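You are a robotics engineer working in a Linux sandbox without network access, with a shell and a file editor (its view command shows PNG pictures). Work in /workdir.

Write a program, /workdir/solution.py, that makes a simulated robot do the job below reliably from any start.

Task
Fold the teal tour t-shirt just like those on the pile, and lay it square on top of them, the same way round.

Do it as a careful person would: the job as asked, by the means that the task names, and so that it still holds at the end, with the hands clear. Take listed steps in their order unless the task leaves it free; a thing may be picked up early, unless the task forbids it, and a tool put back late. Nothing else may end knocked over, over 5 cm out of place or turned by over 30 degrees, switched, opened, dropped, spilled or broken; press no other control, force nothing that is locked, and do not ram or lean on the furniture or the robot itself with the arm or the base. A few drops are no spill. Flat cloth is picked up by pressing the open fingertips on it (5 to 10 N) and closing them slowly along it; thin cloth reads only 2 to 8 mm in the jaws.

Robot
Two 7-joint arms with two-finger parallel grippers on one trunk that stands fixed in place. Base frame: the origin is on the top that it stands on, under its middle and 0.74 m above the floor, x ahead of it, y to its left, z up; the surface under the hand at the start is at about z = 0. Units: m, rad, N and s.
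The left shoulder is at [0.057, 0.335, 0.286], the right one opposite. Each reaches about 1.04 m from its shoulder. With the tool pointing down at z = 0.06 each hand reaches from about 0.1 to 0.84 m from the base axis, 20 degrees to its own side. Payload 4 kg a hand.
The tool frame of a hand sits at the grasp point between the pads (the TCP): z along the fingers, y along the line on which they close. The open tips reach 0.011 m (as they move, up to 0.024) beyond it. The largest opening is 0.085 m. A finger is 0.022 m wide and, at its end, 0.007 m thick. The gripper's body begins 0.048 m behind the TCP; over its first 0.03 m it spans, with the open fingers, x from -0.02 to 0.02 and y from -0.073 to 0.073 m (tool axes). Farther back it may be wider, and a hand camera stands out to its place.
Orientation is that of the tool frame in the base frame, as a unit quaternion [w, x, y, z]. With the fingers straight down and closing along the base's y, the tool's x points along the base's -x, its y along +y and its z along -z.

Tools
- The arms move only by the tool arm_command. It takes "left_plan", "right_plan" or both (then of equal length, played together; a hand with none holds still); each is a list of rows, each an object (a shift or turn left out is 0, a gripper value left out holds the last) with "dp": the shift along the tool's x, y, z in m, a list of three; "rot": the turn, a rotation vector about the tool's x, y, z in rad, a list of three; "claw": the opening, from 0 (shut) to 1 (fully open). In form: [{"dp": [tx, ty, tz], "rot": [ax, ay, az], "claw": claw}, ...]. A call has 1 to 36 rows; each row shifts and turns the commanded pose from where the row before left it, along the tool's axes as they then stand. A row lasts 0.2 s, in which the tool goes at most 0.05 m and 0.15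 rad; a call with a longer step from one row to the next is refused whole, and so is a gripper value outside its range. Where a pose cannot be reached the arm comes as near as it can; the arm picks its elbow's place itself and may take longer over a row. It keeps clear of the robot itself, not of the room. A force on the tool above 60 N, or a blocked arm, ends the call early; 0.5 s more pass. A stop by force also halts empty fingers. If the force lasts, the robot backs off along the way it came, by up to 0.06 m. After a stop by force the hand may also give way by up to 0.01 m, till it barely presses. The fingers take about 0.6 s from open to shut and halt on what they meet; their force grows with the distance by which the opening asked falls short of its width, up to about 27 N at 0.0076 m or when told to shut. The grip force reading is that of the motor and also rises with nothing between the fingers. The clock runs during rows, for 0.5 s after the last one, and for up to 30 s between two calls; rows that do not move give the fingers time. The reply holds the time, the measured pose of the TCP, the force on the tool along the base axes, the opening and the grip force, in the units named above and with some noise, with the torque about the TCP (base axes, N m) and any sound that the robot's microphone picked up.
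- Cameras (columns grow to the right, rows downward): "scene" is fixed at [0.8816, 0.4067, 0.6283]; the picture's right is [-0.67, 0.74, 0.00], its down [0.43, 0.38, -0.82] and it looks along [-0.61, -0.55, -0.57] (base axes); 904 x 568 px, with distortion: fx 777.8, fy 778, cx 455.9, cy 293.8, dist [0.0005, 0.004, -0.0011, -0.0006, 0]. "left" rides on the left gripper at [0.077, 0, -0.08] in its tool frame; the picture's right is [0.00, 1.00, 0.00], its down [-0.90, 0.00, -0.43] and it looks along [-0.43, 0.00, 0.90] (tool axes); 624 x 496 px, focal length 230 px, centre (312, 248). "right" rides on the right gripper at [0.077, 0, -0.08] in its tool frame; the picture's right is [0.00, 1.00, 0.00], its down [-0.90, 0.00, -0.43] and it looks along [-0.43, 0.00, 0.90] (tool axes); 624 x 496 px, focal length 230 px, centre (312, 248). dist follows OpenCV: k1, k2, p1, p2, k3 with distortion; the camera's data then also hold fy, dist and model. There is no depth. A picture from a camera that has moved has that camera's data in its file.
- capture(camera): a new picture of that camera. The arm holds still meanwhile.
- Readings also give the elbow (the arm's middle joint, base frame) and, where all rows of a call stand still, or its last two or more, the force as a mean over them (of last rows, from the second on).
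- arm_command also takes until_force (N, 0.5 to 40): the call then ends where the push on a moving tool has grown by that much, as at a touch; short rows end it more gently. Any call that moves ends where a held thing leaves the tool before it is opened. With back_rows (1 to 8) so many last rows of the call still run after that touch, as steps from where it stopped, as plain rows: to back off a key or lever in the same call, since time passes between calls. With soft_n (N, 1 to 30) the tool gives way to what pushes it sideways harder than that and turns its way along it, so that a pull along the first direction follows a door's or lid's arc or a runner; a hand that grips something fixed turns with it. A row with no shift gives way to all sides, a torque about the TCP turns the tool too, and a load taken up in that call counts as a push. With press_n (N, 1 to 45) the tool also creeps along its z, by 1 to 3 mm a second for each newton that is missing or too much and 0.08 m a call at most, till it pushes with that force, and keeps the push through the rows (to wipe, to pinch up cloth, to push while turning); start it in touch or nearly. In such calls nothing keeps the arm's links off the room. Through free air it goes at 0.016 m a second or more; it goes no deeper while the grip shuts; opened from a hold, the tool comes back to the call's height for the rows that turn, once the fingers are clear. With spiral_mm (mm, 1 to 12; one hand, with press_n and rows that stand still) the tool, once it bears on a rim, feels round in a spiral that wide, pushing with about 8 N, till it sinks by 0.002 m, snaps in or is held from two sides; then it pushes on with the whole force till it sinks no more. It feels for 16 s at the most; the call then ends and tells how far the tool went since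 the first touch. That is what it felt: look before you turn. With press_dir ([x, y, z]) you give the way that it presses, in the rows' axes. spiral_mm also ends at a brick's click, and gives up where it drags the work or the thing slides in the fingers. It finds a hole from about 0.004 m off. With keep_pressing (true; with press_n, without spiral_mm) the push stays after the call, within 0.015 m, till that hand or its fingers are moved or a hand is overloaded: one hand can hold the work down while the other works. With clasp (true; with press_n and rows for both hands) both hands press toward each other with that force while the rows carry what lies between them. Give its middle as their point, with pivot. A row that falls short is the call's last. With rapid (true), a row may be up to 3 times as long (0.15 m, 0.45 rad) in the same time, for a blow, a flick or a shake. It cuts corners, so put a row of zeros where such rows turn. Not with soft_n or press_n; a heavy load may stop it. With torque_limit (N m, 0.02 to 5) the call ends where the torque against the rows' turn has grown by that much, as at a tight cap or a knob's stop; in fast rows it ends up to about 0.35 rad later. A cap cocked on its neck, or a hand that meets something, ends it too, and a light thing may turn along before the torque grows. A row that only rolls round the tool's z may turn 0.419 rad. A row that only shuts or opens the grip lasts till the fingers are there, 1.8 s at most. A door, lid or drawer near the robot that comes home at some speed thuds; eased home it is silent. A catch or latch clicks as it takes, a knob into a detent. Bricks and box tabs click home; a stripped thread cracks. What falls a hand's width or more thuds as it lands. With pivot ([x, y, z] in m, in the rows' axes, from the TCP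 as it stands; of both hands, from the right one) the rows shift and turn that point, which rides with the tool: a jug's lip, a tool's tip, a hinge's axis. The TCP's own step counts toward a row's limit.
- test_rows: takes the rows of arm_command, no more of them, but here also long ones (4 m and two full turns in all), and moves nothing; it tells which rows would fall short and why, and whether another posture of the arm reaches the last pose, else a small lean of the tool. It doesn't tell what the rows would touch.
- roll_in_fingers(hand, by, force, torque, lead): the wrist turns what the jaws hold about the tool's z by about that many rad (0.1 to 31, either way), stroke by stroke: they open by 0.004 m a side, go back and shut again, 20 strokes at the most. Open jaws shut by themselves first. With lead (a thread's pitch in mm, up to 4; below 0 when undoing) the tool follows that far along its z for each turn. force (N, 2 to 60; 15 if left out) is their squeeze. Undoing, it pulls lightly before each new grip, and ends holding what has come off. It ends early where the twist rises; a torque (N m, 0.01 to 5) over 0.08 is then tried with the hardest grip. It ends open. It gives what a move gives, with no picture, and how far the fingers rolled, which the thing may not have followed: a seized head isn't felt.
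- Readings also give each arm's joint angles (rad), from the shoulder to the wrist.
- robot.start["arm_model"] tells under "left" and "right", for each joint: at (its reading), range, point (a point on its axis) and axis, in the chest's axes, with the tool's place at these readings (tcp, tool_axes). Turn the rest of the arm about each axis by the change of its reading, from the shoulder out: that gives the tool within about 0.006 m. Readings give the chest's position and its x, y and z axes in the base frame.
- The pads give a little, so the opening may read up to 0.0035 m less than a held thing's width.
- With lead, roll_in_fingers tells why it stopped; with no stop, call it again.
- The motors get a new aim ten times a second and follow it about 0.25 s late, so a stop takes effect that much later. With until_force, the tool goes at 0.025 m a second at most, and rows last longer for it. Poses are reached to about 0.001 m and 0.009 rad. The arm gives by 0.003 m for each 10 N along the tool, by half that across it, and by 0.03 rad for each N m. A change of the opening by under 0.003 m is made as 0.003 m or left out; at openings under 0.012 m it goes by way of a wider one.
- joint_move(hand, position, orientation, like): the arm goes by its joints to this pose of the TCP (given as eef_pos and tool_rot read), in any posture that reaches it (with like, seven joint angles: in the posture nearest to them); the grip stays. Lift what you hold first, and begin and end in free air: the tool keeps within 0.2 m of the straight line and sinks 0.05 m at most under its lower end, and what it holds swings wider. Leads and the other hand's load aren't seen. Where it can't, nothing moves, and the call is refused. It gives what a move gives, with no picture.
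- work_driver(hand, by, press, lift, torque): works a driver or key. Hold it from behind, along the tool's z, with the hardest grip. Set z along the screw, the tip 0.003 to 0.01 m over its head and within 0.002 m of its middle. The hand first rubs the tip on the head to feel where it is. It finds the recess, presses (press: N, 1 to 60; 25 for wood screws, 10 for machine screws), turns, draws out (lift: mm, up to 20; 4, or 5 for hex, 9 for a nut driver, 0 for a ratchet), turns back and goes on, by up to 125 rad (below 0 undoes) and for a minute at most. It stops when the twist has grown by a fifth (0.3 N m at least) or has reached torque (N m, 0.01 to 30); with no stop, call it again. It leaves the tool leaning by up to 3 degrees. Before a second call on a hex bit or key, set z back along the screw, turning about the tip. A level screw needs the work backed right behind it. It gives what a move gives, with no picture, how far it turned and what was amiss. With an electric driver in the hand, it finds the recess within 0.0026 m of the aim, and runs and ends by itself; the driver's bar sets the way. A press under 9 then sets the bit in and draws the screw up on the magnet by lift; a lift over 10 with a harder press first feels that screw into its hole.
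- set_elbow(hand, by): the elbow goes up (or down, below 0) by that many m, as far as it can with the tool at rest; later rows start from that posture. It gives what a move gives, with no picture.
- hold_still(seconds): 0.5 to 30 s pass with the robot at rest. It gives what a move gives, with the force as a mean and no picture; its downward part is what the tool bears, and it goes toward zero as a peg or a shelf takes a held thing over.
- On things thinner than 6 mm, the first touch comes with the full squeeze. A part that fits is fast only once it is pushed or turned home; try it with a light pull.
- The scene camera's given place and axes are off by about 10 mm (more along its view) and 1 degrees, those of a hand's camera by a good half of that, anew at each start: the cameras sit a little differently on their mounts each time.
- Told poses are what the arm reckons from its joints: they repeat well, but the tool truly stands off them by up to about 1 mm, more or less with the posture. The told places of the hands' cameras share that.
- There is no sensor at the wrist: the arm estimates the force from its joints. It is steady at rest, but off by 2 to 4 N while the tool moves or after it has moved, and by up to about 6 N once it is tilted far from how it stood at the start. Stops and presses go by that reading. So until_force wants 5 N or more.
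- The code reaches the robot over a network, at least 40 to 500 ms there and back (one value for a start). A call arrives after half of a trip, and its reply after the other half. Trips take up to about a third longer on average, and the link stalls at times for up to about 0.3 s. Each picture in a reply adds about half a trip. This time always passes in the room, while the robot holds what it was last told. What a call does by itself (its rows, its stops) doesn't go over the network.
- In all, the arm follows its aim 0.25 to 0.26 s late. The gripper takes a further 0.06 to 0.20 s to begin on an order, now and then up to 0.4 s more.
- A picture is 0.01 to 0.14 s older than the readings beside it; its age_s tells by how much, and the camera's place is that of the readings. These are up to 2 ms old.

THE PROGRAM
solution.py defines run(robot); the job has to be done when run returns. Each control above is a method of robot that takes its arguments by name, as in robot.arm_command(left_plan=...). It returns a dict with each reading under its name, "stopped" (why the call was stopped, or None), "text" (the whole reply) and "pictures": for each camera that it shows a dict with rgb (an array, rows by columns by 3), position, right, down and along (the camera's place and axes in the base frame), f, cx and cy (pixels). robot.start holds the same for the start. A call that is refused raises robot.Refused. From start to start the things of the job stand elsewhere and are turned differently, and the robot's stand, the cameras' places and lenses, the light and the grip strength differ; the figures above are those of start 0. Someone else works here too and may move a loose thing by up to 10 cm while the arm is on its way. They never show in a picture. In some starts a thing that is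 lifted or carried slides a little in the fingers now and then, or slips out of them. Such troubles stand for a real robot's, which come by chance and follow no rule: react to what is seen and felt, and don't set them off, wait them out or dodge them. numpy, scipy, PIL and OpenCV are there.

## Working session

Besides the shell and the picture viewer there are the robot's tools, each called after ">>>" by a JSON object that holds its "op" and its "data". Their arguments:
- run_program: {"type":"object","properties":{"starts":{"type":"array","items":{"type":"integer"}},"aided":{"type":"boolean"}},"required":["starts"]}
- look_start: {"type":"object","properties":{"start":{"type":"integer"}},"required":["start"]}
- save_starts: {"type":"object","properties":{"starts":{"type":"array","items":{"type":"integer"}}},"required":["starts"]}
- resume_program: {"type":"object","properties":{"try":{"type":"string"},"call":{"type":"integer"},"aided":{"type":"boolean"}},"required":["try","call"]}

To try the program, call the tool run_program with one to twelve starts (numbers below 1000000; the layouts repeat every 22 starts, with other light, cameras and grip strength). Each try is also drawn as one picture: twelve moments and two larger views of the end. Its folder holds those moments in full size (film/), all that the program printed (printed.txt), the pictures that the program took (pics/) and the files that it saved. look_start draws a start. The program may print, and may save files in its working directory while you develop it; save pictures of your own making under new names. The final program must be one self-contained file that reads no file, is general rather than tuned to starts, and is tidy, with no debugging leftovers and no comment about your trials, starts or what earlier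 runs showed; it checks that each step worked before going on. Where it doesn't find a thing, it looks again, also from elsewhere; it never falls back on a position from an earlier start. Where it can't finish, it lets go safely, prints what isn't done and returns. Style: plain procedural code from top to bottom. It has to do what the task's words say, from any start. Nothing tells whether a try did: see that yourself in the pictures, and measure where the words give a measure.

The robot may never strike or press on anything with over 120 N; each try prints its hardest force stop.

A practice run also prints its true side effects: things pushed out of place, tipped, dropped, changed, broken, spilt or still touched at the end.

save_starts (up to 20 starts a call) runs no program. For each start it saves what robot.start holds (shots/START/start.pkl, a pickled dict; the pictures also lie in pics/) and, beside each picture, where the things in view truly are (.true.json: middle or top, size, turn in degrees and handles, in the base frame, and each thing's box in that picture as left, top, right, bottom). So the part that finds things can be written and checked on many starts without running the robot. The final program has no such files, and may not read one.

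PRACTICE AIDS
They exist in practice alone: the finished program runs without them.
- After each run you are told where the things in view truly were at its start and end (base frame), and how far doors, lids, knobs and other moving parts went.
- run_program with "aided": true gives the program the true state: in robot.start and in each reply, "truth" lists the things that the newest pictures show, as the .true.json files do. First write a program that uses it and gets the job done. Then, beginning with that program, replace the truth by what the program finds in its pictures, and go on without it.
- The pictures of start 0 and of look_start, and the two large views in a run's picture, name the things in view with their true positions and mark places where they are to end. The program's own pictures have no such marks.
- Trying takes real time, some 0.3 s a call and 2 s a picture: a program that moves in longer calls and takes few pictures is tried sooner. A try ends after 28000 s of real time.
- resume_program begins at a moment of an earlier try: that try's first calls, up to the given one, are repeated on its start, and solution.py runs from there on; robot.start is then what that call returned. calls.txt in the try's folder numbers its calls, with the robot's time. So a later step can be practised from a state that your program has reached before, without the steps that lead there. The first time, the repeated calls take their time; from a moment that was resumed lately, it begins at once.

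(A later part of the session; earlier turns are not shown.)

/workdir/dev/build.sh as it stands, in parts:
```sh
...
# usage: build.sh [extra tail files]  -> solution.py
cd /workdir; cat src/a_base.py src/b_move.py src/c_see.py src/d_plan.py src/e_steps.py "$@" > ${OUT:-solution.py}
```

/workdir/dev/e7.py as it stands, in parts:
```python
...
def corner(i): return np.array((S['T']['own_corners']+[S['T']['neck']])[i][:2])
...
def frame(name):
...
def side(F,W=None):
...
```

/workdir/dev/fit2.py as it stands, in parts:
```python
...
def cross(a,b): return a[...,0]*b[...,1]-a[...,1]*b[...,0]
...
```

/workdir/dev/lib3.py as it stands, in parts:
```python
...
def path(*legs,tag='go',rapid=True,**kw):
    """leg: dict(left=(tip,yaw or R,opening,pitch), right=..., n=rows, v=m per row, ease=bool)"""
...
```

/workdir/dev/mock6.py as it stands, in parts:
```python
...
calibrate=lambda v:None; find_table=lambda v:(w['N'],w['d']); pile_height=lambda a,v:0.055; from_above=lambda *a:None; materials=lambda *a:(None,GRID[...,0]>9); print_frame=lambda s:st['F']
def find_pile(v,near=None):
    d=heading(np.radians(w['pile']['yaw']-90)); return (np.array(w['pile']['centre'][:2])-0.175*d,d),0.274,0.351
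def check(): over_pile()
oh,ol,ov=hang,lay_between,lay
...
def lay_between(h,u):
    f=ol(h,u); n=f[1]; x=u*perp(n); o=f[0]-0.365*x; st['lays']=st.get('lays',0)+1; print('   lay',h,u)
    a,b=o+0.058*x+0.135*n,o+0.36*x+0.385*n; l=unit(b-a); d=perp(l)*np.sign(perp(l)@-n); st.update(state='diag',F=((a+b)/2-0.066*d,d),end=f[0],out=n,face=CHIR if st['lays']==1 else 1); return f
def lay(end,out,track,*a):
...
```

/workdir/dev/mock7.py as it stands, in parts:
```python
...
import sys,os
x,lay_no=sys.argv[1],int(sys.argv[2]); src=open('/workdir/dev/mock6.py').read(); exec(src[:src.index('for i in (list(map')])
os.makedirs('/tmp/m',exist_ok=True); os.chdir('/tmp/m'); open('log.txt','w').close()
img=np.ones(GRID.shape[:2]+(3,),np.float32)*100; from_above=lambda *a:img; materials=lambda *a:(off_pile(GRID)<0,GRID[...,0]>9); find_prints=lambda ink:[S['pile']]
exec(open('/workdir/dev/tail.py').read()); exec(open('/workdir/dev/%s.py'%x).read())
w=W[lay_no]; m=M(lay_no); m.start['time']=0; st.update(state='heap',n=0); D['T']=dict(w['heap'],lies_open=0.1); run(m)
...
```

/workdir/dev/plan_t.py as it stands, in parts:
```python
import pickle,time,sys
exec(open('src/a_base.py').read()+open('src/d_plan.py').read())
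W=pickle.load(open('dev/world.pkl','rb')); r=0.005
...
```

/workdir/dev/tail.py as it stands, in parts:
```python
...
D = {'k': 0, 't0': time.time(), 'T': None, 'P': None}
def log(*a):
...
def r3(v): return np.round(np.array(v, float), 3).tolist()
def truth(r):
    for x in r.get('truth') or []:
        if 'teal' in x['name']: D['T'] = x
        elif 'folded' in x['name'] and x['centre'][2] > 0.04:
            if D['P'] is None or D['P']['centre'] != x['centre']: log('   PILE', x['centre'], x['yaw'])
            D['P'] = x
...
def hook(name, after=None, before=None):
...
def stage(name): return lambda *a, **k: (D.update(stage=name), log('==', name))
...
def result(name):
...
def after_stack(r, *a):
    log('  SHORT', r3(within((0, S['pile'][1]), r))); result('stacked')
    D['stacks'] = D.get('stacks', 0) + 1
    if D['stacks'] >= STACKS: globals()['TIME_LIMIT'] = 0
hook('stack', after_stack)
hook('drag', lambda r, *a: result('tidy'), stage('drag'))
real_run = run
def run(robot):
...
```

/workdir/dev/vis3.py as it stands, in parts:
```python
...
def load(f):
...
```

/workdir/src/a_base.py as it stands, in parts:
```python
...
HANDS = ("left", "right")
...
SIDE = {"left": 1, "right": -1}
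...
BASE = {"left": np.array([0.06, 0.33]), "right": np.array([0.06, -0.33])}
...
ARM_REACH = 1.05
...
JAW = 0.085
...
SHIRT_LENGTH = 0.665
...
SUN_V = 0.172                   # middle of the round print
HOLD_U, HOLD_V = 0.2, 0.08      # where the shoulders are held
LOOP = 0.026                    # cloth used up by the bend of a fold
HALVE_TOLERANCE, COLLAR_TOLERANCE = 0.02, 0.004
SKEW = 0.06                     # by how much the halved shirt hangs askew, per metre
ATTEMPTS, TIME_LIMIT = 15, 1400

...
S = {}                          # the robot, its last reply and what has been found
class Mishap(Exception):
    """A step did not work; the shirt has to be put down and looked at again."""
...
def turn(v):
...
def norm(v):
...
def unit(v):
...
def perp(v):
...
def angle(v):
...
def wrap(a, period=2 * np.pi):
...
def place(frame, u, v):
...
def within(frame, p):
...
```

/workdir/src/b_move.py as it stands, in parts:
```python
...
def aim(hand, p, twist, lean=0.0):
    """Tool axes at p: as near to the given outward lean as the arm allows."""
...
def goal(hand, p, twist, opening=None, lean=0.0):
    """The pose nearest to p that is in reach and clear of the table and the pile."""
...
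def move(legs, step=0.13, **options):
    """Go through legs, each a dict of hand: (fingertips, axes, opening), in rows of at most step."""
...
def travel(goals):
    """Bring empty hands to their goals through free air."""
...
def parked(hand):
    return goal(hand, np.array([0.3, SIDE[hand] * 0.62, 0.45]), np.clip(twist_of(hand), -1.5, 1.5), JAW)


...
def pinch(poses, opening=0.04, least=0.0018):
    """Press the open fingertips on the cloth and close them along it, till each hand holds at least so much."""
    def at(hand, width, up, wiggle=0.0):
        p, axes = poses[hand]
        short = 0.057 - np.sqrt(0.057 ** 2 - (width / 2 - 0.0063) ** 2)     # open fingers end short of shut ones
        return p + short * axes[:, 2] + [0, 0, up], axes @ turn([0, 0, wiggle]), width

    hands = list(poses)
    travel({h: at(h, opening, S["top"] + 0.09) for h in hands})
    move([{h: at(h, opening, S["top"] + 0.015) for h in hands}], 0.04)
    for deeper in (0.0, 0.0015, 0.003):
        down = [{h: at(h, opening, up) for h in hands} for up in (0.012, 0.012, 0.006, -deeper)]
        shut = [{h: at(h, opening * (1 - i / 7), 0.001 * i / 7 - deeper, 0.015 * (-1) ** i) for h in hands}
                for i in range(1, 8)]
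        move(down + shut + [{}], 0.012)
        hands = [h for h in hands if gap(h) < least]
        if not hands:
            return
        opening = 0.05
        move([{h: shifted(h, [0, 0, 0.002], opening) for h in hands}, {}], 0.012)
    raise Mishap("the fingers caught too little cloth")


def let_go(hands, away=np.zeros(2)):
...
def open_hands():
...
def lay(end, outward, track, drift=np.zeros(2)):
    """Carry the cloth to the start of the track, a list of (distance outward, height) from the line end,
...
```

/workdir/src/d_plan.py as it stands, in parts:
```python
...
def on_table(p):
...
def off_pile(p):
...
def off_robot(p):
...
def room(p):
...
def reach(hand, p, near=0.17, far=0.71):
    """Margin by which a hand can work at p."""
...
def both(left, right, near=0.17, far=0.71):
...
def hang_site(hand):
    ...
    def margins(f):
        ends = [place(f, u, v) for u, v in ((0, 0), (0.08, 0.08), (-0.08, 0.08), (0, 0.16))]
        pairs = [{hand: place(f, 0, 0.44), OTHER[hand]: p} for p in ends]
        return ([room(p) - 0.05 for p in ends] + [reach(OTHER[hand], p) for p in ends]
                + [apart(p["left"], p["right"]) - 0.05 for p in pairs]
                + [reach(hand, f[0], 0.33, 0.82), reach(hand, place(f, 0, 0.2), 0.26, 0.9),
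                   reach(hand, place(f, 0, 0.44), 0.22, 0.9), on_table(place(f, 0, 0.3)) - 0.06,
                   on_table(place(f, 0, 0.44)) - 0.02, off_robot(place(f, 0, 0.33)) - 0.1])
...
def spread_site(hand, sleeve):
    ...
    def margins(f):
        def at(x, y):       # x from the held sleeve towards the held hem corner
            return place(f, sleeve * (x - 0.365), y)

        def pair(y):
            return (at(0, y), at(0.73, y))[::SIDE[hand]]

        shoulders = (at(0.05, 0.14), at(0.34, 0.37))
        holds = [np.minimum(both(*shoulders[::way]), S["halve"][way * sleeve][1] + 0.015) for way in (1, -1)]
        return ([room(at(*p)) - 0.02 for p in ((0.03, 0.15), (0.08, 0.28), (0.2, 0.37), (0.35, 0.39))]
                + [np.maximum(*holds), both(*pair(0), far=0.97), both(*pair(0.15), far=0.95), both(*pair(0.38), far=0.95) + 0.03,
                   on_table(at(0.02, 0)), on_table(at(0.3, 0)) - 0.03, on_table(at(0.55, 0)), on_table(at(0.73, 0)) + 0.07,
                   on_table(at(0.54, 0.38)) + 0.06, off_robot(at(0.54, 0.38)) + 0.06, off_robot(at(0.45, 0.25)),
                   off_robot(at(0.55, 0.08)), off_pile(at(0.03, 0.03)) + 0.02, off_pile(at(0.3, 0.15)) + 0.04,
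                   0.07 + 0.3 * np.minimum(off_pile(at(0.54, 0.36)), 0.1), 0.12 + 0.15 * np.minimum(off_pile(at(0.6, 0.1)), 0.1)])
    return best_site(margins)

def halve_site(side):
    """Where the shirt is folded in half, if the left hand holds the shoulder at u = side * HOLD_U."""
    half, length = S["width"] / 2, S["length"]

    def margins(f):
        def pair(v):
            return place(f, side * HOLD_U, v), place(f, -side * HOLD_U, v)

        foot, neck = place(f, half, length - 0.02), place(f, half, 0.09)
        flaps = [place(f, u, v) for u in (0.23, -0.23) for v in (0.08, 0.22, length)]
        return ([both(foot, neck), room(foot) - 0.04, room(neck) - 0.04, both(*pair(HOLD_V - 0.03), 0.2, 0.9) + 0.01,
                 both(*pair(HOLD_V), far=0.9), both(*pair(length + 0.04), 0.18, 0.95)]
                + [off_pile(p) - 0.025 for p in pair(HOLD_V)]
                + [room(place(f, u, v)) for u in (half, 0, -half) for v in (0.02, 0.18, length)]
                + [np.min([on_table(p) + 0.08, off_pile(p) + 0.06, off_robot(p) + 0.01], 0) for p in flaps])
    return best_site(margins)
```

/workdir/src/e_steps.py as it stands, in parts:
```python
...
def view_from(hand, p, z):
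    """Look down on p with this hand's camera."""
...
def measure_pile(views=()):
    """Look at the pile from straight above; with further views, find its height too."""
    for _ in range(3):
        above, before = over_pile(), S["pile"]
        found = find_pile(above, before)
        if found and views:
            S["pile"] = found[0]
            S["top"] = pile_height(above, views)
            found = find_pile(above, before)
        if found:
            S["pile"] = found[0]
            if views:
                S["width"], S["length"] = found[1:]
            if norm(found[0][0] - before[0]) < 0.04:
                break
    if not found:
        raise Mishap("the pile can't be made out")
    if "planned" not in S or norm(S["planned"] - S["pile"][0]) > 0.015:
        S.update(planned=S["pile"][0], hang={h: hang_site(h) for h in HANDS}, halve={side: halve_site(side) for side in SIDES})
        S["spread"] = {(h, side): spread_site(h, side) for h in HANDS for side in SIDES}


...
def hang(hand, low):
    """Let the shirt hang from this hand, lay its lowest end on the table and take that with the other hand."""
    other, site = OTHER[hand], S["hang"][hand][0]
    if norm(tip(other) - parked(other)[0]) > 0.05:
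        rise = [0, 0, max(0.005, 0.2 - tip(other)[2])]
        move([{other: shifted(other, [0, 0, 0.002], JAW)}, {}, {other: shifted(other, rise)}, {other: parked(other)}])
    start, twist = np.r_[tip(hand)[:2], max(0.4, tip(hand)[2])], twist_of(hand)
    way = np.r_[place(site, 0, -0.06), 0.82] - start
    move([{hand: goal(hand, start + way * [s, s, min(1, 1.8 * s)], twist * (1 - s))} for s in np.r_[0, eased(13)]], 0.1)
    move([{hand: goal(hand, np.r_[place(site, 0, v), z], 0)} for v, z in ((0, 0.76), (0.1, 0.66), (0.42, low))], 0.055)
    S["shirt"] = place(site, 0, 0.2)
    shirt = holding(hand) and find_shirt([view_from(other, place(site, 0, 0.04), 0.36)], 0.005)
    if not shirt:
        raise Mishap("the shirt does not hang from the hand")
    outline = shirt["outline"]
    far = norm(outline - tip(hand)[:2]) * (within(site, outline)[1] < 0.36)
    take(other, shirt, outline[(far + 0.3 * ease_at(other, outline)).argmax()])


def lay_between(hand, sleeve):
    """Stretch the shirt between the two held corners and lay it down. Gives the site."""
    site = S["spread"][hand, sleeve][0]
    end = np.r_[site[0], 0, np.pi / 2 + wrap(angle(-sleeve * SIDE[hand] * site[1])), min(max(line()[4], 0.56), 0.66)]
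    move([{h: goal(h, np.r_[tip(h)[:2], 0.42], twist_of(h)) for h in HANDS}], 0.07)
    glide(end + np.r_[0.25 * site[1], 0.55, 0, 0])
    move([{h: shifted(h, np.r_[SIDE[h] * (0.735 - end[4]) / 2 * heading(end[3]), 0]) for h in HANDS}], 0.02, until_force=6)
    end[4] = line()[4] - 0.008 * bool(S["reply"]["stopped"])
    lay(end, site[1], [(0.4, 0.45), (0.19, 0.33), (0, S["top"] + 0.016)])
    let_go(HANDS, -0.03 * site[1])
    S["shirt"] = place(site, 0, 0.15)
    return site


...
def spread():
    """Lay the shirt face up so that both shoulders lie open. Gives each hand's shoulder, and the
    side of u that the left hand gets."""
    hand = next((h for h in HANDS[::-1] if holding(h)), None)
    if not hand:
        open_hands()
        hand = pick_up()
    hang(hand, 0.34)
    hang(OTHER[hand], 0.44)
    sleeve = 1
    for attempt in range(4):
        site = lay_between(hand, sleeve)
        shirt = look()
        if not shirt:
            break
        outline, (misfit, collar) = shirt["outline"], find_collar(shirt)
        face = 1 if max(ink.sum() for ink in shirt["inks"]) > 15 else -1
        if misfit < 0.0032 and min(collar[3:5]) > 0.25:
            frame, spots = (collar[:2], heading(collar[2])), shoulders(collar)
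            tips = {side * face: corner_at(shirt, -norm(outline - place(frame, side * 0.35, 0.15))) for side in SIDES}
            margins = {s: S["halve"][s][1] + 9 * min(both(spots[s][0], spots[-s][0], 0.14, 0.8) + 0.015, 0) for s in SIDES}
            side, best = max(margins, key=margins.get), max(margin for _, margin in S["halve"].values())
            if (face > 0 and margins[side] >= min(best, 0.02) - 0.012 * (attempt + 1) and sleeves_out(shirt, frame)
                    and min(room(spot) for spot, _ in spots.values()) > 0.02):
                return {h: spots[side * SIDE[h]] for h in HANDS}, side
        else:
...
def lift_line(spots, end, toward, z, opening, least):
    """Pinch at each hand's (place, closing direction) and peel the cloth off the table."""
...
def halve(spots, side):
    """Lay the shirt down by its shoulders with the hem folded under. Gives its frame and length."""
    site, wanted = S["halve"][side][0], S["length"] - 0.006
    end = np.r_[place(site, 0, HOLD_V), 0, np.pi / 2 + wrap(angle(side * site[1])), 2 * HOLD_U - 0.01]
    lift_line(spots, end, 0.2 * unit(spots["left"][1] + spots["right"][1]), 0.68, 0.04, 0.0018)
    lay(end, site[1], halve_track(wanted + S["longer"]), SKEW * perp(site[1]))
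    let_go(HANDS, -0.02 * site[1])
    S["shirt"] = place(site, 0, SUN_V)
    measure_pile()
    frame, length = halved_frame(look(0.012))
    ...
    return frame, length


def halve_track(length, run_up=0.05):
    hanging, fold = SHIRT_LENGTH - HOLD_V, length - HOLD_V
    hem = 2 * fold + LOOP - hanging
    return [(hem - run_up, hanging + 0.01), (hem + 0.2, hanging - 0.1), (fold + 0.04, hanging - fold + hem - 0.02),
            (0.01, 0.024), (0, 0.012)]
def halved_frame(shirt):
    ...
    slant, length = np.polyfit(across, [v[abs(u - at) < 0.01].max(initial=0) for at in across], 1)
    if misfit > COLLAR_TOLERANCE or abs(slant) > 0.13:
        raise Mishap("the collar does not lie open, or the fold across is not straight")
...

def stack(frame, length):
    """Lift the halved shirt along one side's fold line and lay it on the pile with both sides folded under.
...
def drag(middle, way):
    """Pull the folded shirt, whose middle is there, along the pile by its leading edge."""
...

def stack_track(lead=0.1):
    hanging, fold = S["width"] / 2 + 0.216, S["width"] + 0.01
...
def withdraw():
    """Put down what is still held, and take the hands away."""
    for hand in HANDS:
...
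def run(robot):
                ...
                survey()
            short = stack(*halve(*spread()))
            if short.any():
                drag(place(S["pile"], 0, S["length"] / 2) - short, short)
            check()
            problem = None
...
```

```bash
cd /workdir && mkdir -p old/r016 && cp src/*.py old/r016/ && python3 - <<'E'
import re
def sub(f,a,b):
    s=open(f).read(); assert s.count(a)==1,(f,a,s.count(a)); open(f,'w').write(s.replace(a,b))
d,e,b,a='src/d_plan.py','src/e_steps.py','src/b_move.py','src/a_base.py'
sub(b,'np.array([0.3, SIDE[hand] * 0.62, 0.45])','np.array([0.25, SIDE[hand] * 0.66, 0.45])')
# plan
sub(d,'''                + [reach(hand, f[0], 0.33, 0.82), reach(hand, place(f, 0, 0.2), 0.26, 0.9),
''','''                + [reach(hand, place(f, 0, -0.24), 0.33, 0.92), reach(hand, f[0], 0.33, 0.9), reach(hand, place(f, 0, 0.2), 0.26, 0.9),
''')
sub(d,'''        shoulders = (at(0.05, 0.14), at(0.34, 0.37))''','''        shoulders = (at(0.05, 0.19), at(0.34, 0.42))''')
sub(d,'((0.03, 0.15), (0.08, 0.28), (0.2, 0.37), (0.35, 0.39))','((0.03, 0.2), (0.08, 0.33), (0.2, 0.42), (0.35, 0.44))')
sub(d,'both(*pair(0.38), far=0.95) + 0.03,','both(*pair(0.42), far=0.95) + 0.03,')
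sub(d,'''on_table(at(0.54, 0.38)) + 0.06, off_robot(at(0.54, 0.38)) + 0.06, off_robot(at(0.45, 0.25)),''','''on_table(at(0.54, 0.43)) + 0.06, off_robot(at(0.54, 0.43)) + 0.06, off_robot(at(0.45, 0.3)),''')
sub(d,'off_pile(at(0.54, 0.36))','off_pile(at(0.54, 0.41))')
sub(d,'''def halve_site(side):
    """Where the shirt is folded in half, if the left hand holds the shoulder at u = side * HOLD_U."""
    half, length = S["width"] / 2, S["length"]
''','''def shortfall():
    """How far the pile has to come along u, so that the left arm reaches over its far corner."""
    far = BASE["left"] - place(S["pile"], -S["width"] / 2, S["length"] - 0.03)
    return (norm(far) - ARM_REACH - 0.01) / (unit(far) @ perp(S["pile"][1])) if norm(far) > ARM_REACH + 0.04 else 0.0


def halve_site(side):
    """Where the shirt is folded in half, if the left hand holds the shoulder at u = side * HOLD_U."""
    half, length, fetched = S["width"] / 2, S["length"], shortfall() * perp(S["pile"][1])

    def free(p):
        return np.minimum(room(p), off_pile(p - fetched))
''')
sub(d,'room(foot) - 0.04, room(neck) - 0.04,','free(foot) - 0.04, free(neck) - 0.04,')
sub(d,'[room(place(f, u, v)) for u in (half, 0, -half)','[free(place(f, u, v)) for u in (half, 0, -half)')
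sub(d,'off_pile(p) + 0.06, off_robot(p) + 0.01], 0)','off_pile(p - fetched) + (0.01 if fetched.any() else 0.06), off_robot(p) + 0.01], 0)\n                  ')
# steps
sub(e,'''    if not found:
        raise Mishap("the pile can't be made out")
    if "planned"''','''    if views and not found:
        raise Mishap("the pile can't be made out")
    if "planned"''')
sub(e,'''    way = np.r_[place(site, 0, -0.06), 0.82] - start''','''    way = goal(hand, np.r_[place(site, 0, -0.26), 0.8], 0)[0] - start''')
sub(e,'((0, 0.76), (0.1, 0.66), (0.42, low))], 0.055)','((-0.2, 0.76), (0.1, 0.38 + low / 2), (0.44, low))], 0.055)')
sub(e,'[(0.4, 0.45), (0.19, 0.33), (0, S["top"] + 0.016)]','[(0.46, 0.44), (0.4, 0.39), (0.07, 0.085), (-0.01, S["top"] + 0.016)]')
sub(e,'S["shirt"] = place(site, 0, 0.15)\n    return site','S["shirt"] = place(site, 0, 0.2)\n    return site')
sub(e,'misfit < 0.0032 and','misfit < 0.0034 and')
sub(e,'S["length"] - 0.006\n','S["length"] + 0.008\n')
sub(e,'def halve_track(length, run_up=0.05):','def halve_track(length):')
sub(e,'(hem - run_up, hanging + 0.01)','(hem - 0.12, hanging + 0.01)')
sub(e,'if misfit > COLLAR_TOLERANCE or abs(slant) > 0.13:','if misfit > COLLAR_TOLERANCE or min(collar[3:5]) < 0.12 or abs(slant) > 0.13:')
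s=open(e).read()
i,j=s.index('def stack(frame, length):'),s.index('def stack_track(')
s=s[:i]+'''def slide_pile(by):
    """Push the pile so far along u, with the right hand's open fingers against its side."""
    pile, way = S["pile"], np.sign(by) * perp(S["pile"][1])

    def at(gone, up=0.0):
        p = place(pile, 0, S["length"] / 2) + (gone - S["width"] / 2 - 0.018) * way
        out = unit(p - BASE["right"])
        z = turn(np.r_[0.3 * (way @ perp(out)) * out, 0]) @ aim("right", np.r_[p, 0], 0, 0.3 * (way @ out))[:, 2]
        x = unit(np.cross(np.r_[perp(way), 0], z))
        y = np.cross(z, x)
        return np.r_[p, up + 0.006 + 0.013 * z[2] + 0.046 * abs(y[2]) + 0.011 * abs(x[2])], np.c_[x, y, z], JAW

    behind = -0.025
    for _ in range(3):
        behind = -0.025 - 0.08 * max(0, -at(behind)[1][:2, 2] @ way)
    travel({"left": parked("left"), "right": at(behind, S["top"] + 0.12)})
    move([{"right": at(behind, up)} for up in (S["top"] + 0.12, S["top"], 0)], 0.025)
    move([{"right": at(gone)} for gone in np.linspace(behind, abs(by), 12)] + [{}], 0.015)
    move([{"right": at(abs(by) - 0.03, up)} for up in (0.002, S["top"] + 0.12)], 0.03)
    S["pile"] = (pile[0] + abs(by) * way, pile[1])


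def stack(frame, length):
    """Lift the halved shirt along one side's fold line and lay it on the pile with both sides folded under."""
    if shortfall():
        S.setdefault("home", S["pile"][0])
        slide_pile(shortfall())
        measure_pile()
    half, pile = S["width"] / 2, S["pile"]
    held = {"left": length - 0.018, "right": max(0.07, 2 * length + LOOP - SHIRT_LENGTH + HEM_BITE)}
    middle = (held["left"] + held["right"] + S["length"] - length) / 2
    end = np.r_[place(pile, half - 0.013, middle), S["top"], np.pi / 2 + wrap(angle(pile[1]) - np.pi / 2),
                held["left"] - held["right"]]
    lift_line({h: (place(frame, half, held[h]), perp(frame[1])) for h in HANDS}, end, -0.25 * perp(frame[1]), 0.58, WIDE_PINCH, 0.0048)
    lay(end, -perp(pile[1]), stack_track())
    let_go(HANDS, 0.02 * perp(pile[1]))
    S["shirt"] = place(pile, 0, SUN_V)


'''+s[j:]
open(e,'w').write(s)
sub(e,'''            short = stack(*halve(*spread()))
            if short.any():
                drag(place(S["pile"], 0, S["length"] / 2) - short, short)
''','''            stack(*halve(*spread()))
''')
sub(e,'''    open_hands()
    travel({h: parked(h) for h in HANDS})''','''    open_hands()
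    if "home" in S:
        slide_pile(within(S["pile"], S["home"])[0])
    travel({h: parked(h) for h in HANDS})''')
sub(e,'"""Put down what is still held, and take the hands away."""','"""Put down what is still held, push the pile back if it was fetched, and take the hands away."""')
sub(a,'ATTEMPTS, TIME_LIMIT','WIDE_PINCH, HEM_BITE = 0.06, 0.04\nATTEMPTS, TIME_LIMIT')
sub(b,'        opening = 0.05\n','        opening += 0.007\n')
E
python3 dev/plan_t.py | cut -c1-200; python3 - <<'E'
import pickle
s=pickle.load(open('/workdir/shots/0/start.pkl','rb')) if __import__('os').path.exists('/workdir/shots/0/start.pkl') else None
print(s and [j['range'] for j in s['arm_model']['right']['joints']] if s and 'joints' in s['arm_model']['right'] else s and s['arm_model']['right'])
E
```

```text
0 | half +1 0.046 52 | half -1 0.039 135 | hang l 0.068 | l+1 0.051 | l-1 0.032 | hang r 0.079 | r+1 0.005 | r-1 0.044 | t 1.6
1 | half +1 0.049 50 | half -1 0.044 134 | hang l 0.071 | l+1 0.055 | l-1 0.031 | hang r 0.079 | r+1 0.005 | r-1 0.043 | t 1.6
2 | half +1 -0.014 22 | half -1 -0.035 130 | hang l 0.001 | l+1 -0.009 | l-1 -0.025 | hang r 0.049 | r+1 -0.032 | r-1 -0.013 | t 1.2
3 | half +1 0.035 75 | half -1 0.026 174 | hang l 0.059 | l+1 0.006 | l-1 0.002 | hang r 0.065 | r+1 0.032 | r-1 0.014 | t 1.4
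4 | half +1 0.066 55 | half -1 0.060 137 | hang l 0.077 | l+1 0.073 | l-1 0.036 | hang r 0.079 | r+1 0.026 | r-1 0.061 | t 1.6
5 | half +1 -0.003 14 | half -1 -0.003 132 | hang l 0.014 | l+1 -0.001 | l-1 -0.004 | hang r 0.039 | r+1 -0.021 | r-1 -0.001 | t 1.2
6 | half +1 0.057 72 | half -1 0.035 165 | hang l 0.078 | l+1 0.032 | l-1 0.020 | hang r 0.078 | r+1 0.048 | r-1 0.041 | t 1.5
7 | half +1 0.035 40 | half -1 0.029 130 | hang l 0.067 | l+1 0.046 | l-1 0.035 | hang r 0.078 | r+1 -0.014 | r-1 0.044 | t 1.5
8 | half +1 -0.007 22 | half -1 -0.019 160 | hang l 0.021 | l+1 -0.005 | l-1 -0.026 | hang r 0.056 | r+1 -0.035 | r-1 -0.014 | t 1.3
9 | half +1 0.036 72 | half -1 0.026 174 | hang l 0.065 | l+1 0.010 | l-1 0.001 | hang r 0.068 | r+1 0.033 | r-1 0.014 | t 1.5
10 | half +1 0.027 56 | half -1 0.018 135 | hang l 0.059 | l+1 0.038 | l-1 0.015 | hang r 0.075 | r+1 0.001 | r-1 0.017 | t 1.6
11 | half +1 -0.007 12 | half -1 -0.006 -173 | hang l 0.039 | l+1 0.003 | l-1 -0.011 | hang r 0.032 | r+1 -0.016 | r-1 -0.000 | t 1.5
12 | half +1 0.057 72 | half -1 0.035 165 | hang l 0.074 | l+1 0.032 | l-1 0.015 | hang r 0.076 | r+1 0.048 | r-1 0.028 | t 1.6
13 | half +1 0.021 26 | half -1 0.010 157 | hang l 0.046 | l+1 0.016 | l-1 -0.002 | hang r 0.073 | r+1 -0.025 | r-1 0.008 | t 1.4
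14 | half +1 -0.035 25 | half -1 -0.043 -167 | hang l -0.014 | l+1 -0.034 | l-1 -0.038 | hang r 0.035 | r+1 -0.041 | r-1 -0.030 | t 1.2
15 | half +1 -0.009 27 | half -1 0.005 119 | hang l 0.014 | l+1 0.006 | l-1 0.012 | hang r 0.039 | r+1 -0.010 | r-1 -0.001 | t 1.2
16 | half +1 0.033 37 | half -1 0.019 135 | hang l 0.056 | l+1 0.037 | l-1 0.015 | hang r 0.075 | r+1 -0.019 | r-1 0.026 | t 1.5
17 | half +1 0.013 20 | half -1 0.022 140 | hang l 0.045 | l+1 0.018 | l-1 0.028 | hang r 0.069 | r+1 -0.016 | r-1 0.025 | t 1.4
18 | half +1 0.054 47 | half -1 0.047 137 | hang l 0.073 | l+1 0.057 | l-1 0.023 | hang r 0.078 | r+1 0.005 | r-1 0.046 | t 1.5
19 | half +1 0.057 72 | half -1 0.035 165 | hang l 0.073 | l+1 0.032 | l-1 0.013 | hang r 0.075 | r+1 0.048 | r-1 0.026 | t 1.6
20 | half +1 0.010 20 | half -1 0.017 144 | hang l 0.045 | l+1 0.025 | l-1 0.032 | hang r 0.069 | r+1 -0.001 | r-1 0.024 | t 1.3
21 | half +1 0.081 70 | half -1 0.058 117 | hang l 0.075 | l+1 0.081 | l-1 0.071 | hang r 0.079 | r+1 0.025 | r-1 0.064 | t 1.6
{'at': [-0.34243, 0.46304, -0.84579, 1.51617, 0.35168, 1.32226, 2.60333], 'range': [[-3.05433, 3.05433], [-2.19911, 2.19911], [-3.05433, 3.05433], [0.03491, 2.53073], [-3.05433, 3.05433], [-2.04204, 2.04204], [-3.05433, 3.05433]], 'point': [[0.06, -0.33, -0.1283], [0.0582, -0.3351, 0.0], [0.1446, -0.3726, 0.1883], [0.2305, -0.3987, 0.3786], [0.4013, -0.2898, 0.3293], [0.4893, -0.237, 0.3031], [0.489, -0.2368, 0.1357]], 'axis': [[0.0, 0.0, 1.0], [0.3357, 0.942, 0.0], [-0.4207, 0.1499, -0.8947], [-0.4081, 0.8495, 0.3343], [-0.832, -0.4969, 0.2469], [-0.5126, 0.8586, 0.0006], [0.0012, 0.0, 1.0]], 'slides': [False, False, False, False, False, False, False], 'tcp': [0.4889, -0.2368, -0.0064], 'tool_axes': [[-1.0, 0.0001, 0.0012], [0.0001, 1.0, 0.0], [-0.0012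, 0.0, -1.0]]}
```

```bash
cd /workdir && cat dev/kin.py | head -80
```

```text
import numpy as np, pickle
from scipy.spatial.transform import Rotation as Rot
def skew(a): return np.array([[0,-a[2],a[1]],[a[2],0,-a[0]],[-a[1],a[0],0]])
class Arm:
    def __init__(s,m,chest):
        s.q0=np.array(m['at']); s.lim=np.array(m['range']); s.P=np.array(m['point'])+chest
        s.A=np.array(m['axis'],float); s.A/=np.linalg.norm(s.A,axis=1)[:,None]
        s.K=[skew(a) for a in s.A]; s.K2=[k@k for k in s.K]
        s.tcp=np.array(m['tcp'])+chest; s.R0=Rot.from_matrix(np.array(m['tool_axes']).T).as_matrix(); s.q=s.q0.copy()
    def fk(s,q):
        R=np.eye(3); t=np.zeros(3); P=np.zeros((7,3)); A=np.zeros((7,3))
        for i in range(7):
            P[i]=R@s.P[i]+t; A[i]=R@s.A[i]; d=q[i]-s.q0[i]
            R=R@(np.eye(3)+np.sin(d)*s.K[i]+(1-np.cos(d))*s.K2[i]); t=P[i]-R@s.P[i]
        return R@s.tcp+t,R@s.R0,P,A
    def ik(s,p,R,q,it=12):
        q=q.copy()
        for k in range(it):
            t,Q,P,A=s.fk(q); E=R@Q.T
            w=Rot.from_matrix(E).as_rotvec(); e=np.r_[p-t,0.3*w]
            if np.abs(e).max()<2e-4 and k>0: break
            J=np.vstack([np.cross(A,t-P).T,0.3*A.T])
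            m=np.minimum(q-s.lim[:,0],s.lim[:,1]-q); mid=s.lim.mean(1)
            Ji=J.T@np.linalg.inv(J@J.T+1e-4*np.eye(6)); dq=Ji@e
            W=np.where((dq*(q-mid)>0),np.clip(m/0.15,0.001,1),1); Jw=J*W
            Ji=W[:,None]*(Jw.T@np.linalg.inv(Jw@Jw.T+1e-4*np.eye(6))); dq=Ji@e
            if k==0:
                g=-0.05*np.sign(q-mid)*np.clip(0.5-m,0,1); g[2]+=-0.02*np.sin(q[2]); dq+=g-Ji@(J@g)
            q=np.clip(q+dq*min(1,0.25/(np.abs(dq).max()+1e-9)),s.lim[:,0],s.lim[:,1])
        t,Q,P,A=s.fk(q)
        return q,np.linalg.norm(p-t),Rot.from_matrix(R@Q.T).magnitude()
def segd(a,b,c,d):
    t=np.linspace(0,1,9)[:,None]; return np.linalg.norm((a+(b-a)*t)[:,None]-(c+(d-c)*t)[None],axis=2).min()
class Mock:
    class Refused(Exception): pass
    def __init__(s,i):
        import json
        s.start=pickle.load(open(f'/workdir/shots/{i}/start.pkl','rb')); s.t=0
        s.arm={h:Arm(s.start['arm_model'][h],np.array(s.start['chest position'])) for h in ('left','right')}
        s.truth=[t for c in ('right','left','scene') for t in json.load(open(f'/workdir/shots/{i}/pics/000_{c}.true.json'))['things']]
        s.start['truth']=s.truth; s.gap={'left':.085,'right':.085}
    def reply(s):
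        r={'time':round(s.t,1),'stopped':None,'text':'','pictures':{},'truth':s.truth}
        for h,a in s.arm.items():
            p,R,P,A=a.fk(a.q); q=Rot.from_matrix(R).as_quat()
            r.update({h+'_eef_pos':[round(float(v),4) for v in p],h+'_tool_rot':[q[3],q[0],q[1],q[2]],h+'_finger_gap':s.gap[h],h+'_contact_force':[0,0,0],h+'_joint angles':[round(float(v),2) for v in a.q],h+'_elbow':list(P[3])})
        return r
    def arm_command(s,left_plan=None,right_plan=None,rapid=False,**kw):
        plans={h:p for h,p in (('left',left_plan),('right',right_plan)) if p}; n=len(list(plans.values())[0]); assert n<=36
        cur={h:s.arm[h].fk(s.arm[h].q)[:2] for h in plans}; worst={h:(0,0) for h in plans}; gap=9; low=9; post=9
        for i in range(n):
            for h in plans:
                row=plans[h][i]; dp=np.array(row.get('dp',[0,0,0])); w=np.array(row.get('rot',[0,0,0])); k=3 if rapid else 1
                assert np.linalg.norm(dp)<=0.05*k and np.linalg.norm(w)<=0.15*k,(dp,w)
                p,R=cur[h]; cur[h]=(p+R@dp,R@Rot.from_rotvec(w).as_matrix())
                a=s.arm[h]; a.q,e,f=a.ik(*cur[h],a.q); worst[h]=(max(worst[h][0],e),max(worst[h][1],f))
                if 'claw' in row: s.gap[h]=max(0.004,0.085*row['claw'])
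            L=[]
            for h,a in s.arm.items():
                p,R,P,A=a.fk(a.q); L.append([P[1],P[3],P[5],p-0.08*R[:,2]]); low=min(low,P[3][2],P[5][2])
                post=min(post,*[segd(L[-1][j],L[-1][j+1],np.zeros(3),np.array([0,0,1.2])) for j in range(3)])
            gap=min(gap,*[segd(L[0][j],L[0][j+1],L[1][k],L[1][k+1]) for j in range(3) for k in range(3)])
        s.t+=0.2*n+0.8
        if max(w[0] for w in worst.values())>0.003 or max(w[1] for w in worst.values())>0.03 or gap<0.13 or low<0.07 or post<0.1: s.flag=True; print('   !!!! ',{h:np.round(w,3) for h,w in worst.items()},'gap %.2f low %.2f post %.2f'%(gap,low,post))
        return s.reply()
    def capture(s,camera):
        s.t+=0.3; return {'pictures':{camera:s.start['pictures'][camera]},'truth':s.truth}
    def hold_still(s,seconds): s.t+=seconds+0.3; return s.reply()
    def joint_move(s,hand,position,orientation,like=None):
        a=s.arm[hand]; o=orientation; R=Rot.from_quat([o[1],o[2],o[3],o[0]]).as_matrix()
        q,e,f=a.ik(np.array(position),R,np.clip(np.array(like),a.lim[:,0],a.lim[:,1]),40)
        if e>0.003 or f>0.03: print('   !!!! refused',hand,np.round(position,2),e,f); raise s.Refused('no')
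        s.t+=2+np.abs(q-a.q).max()/0.4; a.q=q; return s.reply()
```

```bash
cd /workdir && python3 - <<'E'
def sub(f,a,b):
    s=open(f).read(); assert s.count(a)==1,(f,a,s.count(a)); open(f,'w').write(s.replace(a,b))
sub('dev/mock6.py',"def find_pile(v,near=None):\n","def find_pile(v,near=None):\n    if near: return near,0.274,0.351\n")
sub('dev/mock6.py',"o+0.058*x+0.135*n,o+0.36*x+0.385*n","o+0.058*x+0.19*n,o+0.36*x+0.44*n")
t='dev/tail.py'
sub(t,"    log('  SHORT', r3(within((0, S['pile'][1]), r))); result('stacked')\n","    result('stacked')\n")
sub(t,"hook('drag', lambda r, *a: result('tidy'), stage('drag'))\n","hook('slide_pile', lambda r, by: (log('  SLID %.3f' % by), view_from('right', place(S['pile'], 0, SUN_V), 0.45), log('  LAYERS', D.get('layers'))), lambda by: log('== slide', D.get('layers')))\n")
sub(t,"def truth(r):\n","def truth(r):\n    layers = [(r3(x['centre']), x['yaw']) for x in r.get('truth') or [] if 'folded' in x['name'] and 'teal' not in x['name']]\n    if layers: D['layers'] = layers\n")
E
python3 dev/mock6.py 7 15 17 20 21 0 3 14 2>&1 | cut -c1-220 | tail -70
```

```text
   !!!!  {'left': array([0.011, 0.019])} gap 0.19 low 0.42 post 0.18
        in hang<hang<spread [[0.36, -0.5, 0.79], [0.25, -0.66, 0.47]] 
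   !!!!  {'left': array([0.006, 0.02 ]), 'right': array([0.005, 0.016])} gap 0.50 low 0.37 post 0.29
        in let_go<lay_between<lay_between<spread [[0.68, -0.24, 0.18], [0.53, -0.96, 0.18]] 
   lay left 1
   lay right -1
   halve side 1 t 237
   !!!!  {'left': array([0., 0.]), 'right': array([0.   , 0.001])} gap 0.20 low 0.67 post 0.06
        in sweep<glide<lay<lay [[0.05, -0.11, 0.65], [0.23, -0.45, 0.65]] 
   !!!!  {'left': array([0., 0.]), 'right': array([0., 0.])} gap 0.19 low 0.35 post 0.05
        in sweep<lay<lay<halve [[0.15, -0.06, 0.04], [0.34, -0.41, 0.04]] 
The shirt is not folded neatly on the pile: the fingers caught too little cloth
   t 383
===== 17
   !!!!  {'left': array([0.007, 0.023]), 'right': array([0., 0.])} gap 0.55 low 0.36 post 0.31
        in let_go<lay_between<lay_between<spread [[0.79, -0.16, 0.18], [0.44, -0.8, 0.18]] 
   lay left 1
   halve side 1 t 162
   clipped by 0.089 halve
The shirt is not folded neatly on the pile: the fingers caught too little cloth
   t 312
===== 20
   !!!!  {'left': array([0.007, 0.023]), 'right': array([0.006, 0.021])} gap 0.55 low 0.37 post 0.31
        in let_go<lay_between<lay_between<spread [[0.73, -0.16, 0.18], [0.61, -0.89, 0.18]] 
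   lay left 1
   halve side 1 t 162
   clipped by 0.091 halve
The shirt is not folded neatly on the pile: the fingers caught too little cloth
   t 317
===== 21
   lay left 1
   halve side 1 t 160
The shirt is not folded neatly on the pile: the fingers caught too little cloth
   t 305
===== 0
   !!!!  {'left': array([0.009, 0.031]), 'right': array([0., 0.])} gap 0.60 low 0.39 post 0.33
        in let_go<lay_between<lay_between<spread [[0.74, 0.06, 0.18], [0.56, -0.66, 0.18]] 
   lay left 1
   halve side 1 t 155
The shirt is not folded neatly on the pile: the fingers caught too little cloth
   t 256
===== 3
   lay right 1
   halve side -1 t 159
The shirt is not folded neatly on the pile: the fingers caught too little cloth
   t 254
===== 14
   lay left 1
   !!!!  {'right': array([0.075, 0.133])} gap 0.26 low 0.38 post 0.13
        in hang<hang<spread [[0.25, 0.66, 0.47], [0.28, 0.31, 0.81]] 
   !!!!  {'right': array([0.287, 0.523])} gap 0.27 low 0.64 post 0.18
        in hang<hang<spread [[0.25, 0.66, 0.47], [0.34, -0.31, 0.46]] 
   !!!!  {'left': array([0., 0.]), 'right': array([0.029, 0.101])} gap 0.31 low 0.40 post 0.29
        in lay_between<lay_between<spread [[0.35, 0.06, 0.44], [0.34, -0.28, 0.44]] 
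   !!!!  {'left': array([0., 0.]), 'right': array([0.1 , 0.31])} gap 0.31 low 0.66 post 0.29
        in sweep<glide<lay_between<lay_between [[0.5, -0.02, 0.57], [0.18, -0.4, 0.58]] 
   !!!!  {'left': array([0., 0.]), 'right': array([0.037, 0.087])} gap 0.47 low 0.63 post 0.29
        in lay_between<lay_between<spread [[0.55, 0.04, 0.57], [0.12, -0.43, 0.58]] 
   !!!!  {'left': array([0., 0.]), 'right': array([0.182, 0.593])} gap 0.46 low 0.55 post 0.27
        in sweep<glide<lay<lay [[0.3, 0.07, 0.53], [0.03, -0.39, 0.42]] 
   !!!!  {'left': array([0., 0.]), 'right': array([0.165, 0.519])} gap 0.48 low 0.33 post 0.27
        in sweep<lay<lay<lay_between [[0.73, -0.15, 0.09], [0.19, -0.59, 0.1]] 
   clipped by 0.094 lay_between
   !!!!  {'left': array([0.008, 0.026]), 'right': array([0.028, 0.076])} gap 0.50 low 0.33 post 0.31
        in let_go<lay_between<lay_between<spread [[0.75, -0.16, 0.18], [0.19, -0.6, 0.18]] 
   lay right -1
   halve side 1 t 239
   clipped by 0.109 halve
The shirt is not folded neatly on the pile: the fingers caught too little cloth
   t 335
```

```bash
cd /workdir && sed -i 's/max(0.004,0.085/max(0.006,0.085/' dev/kin.py && python3 - <<'E'
def sub(f,a,b):
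    s=open(f).read(); assert s.count(a)==1,(f,a,s.count(a)); open(f,'w').write(s.replace(a,b))
d='src/d_plan.py'
sub(d,'both(*pair(HOLD_V - 0.03), 0.2, 0.9) + 0.01','both(*pair(HOLD_V - 0.12), 0.2, 0.9) + 0.02')
sub(d,'reach(hand, place(f, 0, -0.24), 0.33, 0.92)','reach(hand, place(f, 0, -0.24), 0.33, 0.88)')
E
python3 dev/plan_t.py | cut -c1-60; V=1 python3 dev/mock6.py 14 2>&1 | cut -c1-250 | head -8
```

```text
0 | half +1 0.028 72 | half -1 0.039 135 | hang l 0.068 | l+
1 | half +1 0.030 59 | half -1 0.044 134 | hang l 0.070 | l+
2 | half +1 -0.029 32 | half -1 -0.035 130 | hang l 0.001 | 
3 | half +1 0.032 77 | half -1 0.026 174 | hang l 0.059 | l+
4 | half +1 0.053 56 | half -1 0.060 137 | hang l 0.076 | l+
5 | half +1 -0.013 -12 | half -1 -0.003 132 | hang l 0.002 |
6 | half +1 0.052 75 | half -1 0.035 165 | hang l 0.078 | l+
7 | half +1 0.016 74 | half -1 0.029 130 | hang l 0.059 | l+
8 | half +1 -0.029 32 | half -1 -0.019 160 | hang l 0.021 | 
9 | half +1 0.032 77 | half -1 0.026 174 | hang l 0.065 | l+
10 | half +1 0.011 45 | half -1 0.018 135 | hang l 0.059 | l
11 | half +1 -0.016 90 | half -1 -0.006 -173 | hang l 0.033 
12 | half +1 0.052 75 | half -1 0.035 165 | hang l 0.074 | l
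13 | half +1 -0.006 22 | half -1 0.010 157 | hang l 0.045 | 
14 | half +1 -0.044 0 | half -1 -0.043 -167 | hang l -0.014 
15 | half +1 -0.028 44 | half -1 0.004 122 | hang l 0.002 | 
16 | half +1 0.008 29 | half -1 0.019 135 | hang l 0.056 | l
17 | half +1 -0.005 50 | half -1 0.022 140 | hang l 0.035 | 
18 | half +1 0.033 44 | half -1 0.047 137 | hang l 0.070 | l
19 | half +1 0.051 75 | half -1 0.035 165 | hang l 0.073 | l
20 | half +1 -0.008 -6 | half -1 0.017 144 | hang l 0.035 | 
21 | half +1 0.070 67 | half -1 0.057 140 | hang l 0.070 | l
===== 14
   lay left 1
   !!!!  {'right': array([0.08 , 0.141])} gap 0.26 low 0.38 post 0.13
        in hang<hang<spread [[0.25, 0.66, 0.47], [0.28, 0.31, 0.81]] [[-1.05, 0.19, 0.0, 1.11, -0.0, 1.84, -1.02], [-2.39, -0.62, 1.23, 0.61, 1.62, 1.24, -0.35]]
   !!!!  {'right': array([0.289, 0.53 ])} gap 0.27 low 0.64 post 0.18
        in hang<hang<spread [[0.25, 0.66, 0.47], [0.34, -0.31, 0.46]] [[-1.05, 0.19, 0.0, 1.11, -0.0, 1.84, -1.02], [-3.05, 0.06, 3.05, 1.43, 0.18, 1.79, -0.25]]
   !!!!  {'left': array([0., 0.]), 'right': array([0.029, 0.101])} gap 0.31 low 0.40 post 0.29
        in lay_between<lay_between<spread [[0.35, 0.06, 0.44], [0.34, -0.28, 0.44]] [[0.77, 0.2, 0.02, 1.19, -0.0, 1.75, 0.87], [-3.05, 0.07, 3.05, 1.49, 0.1, 1.73, -0.28]]
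```

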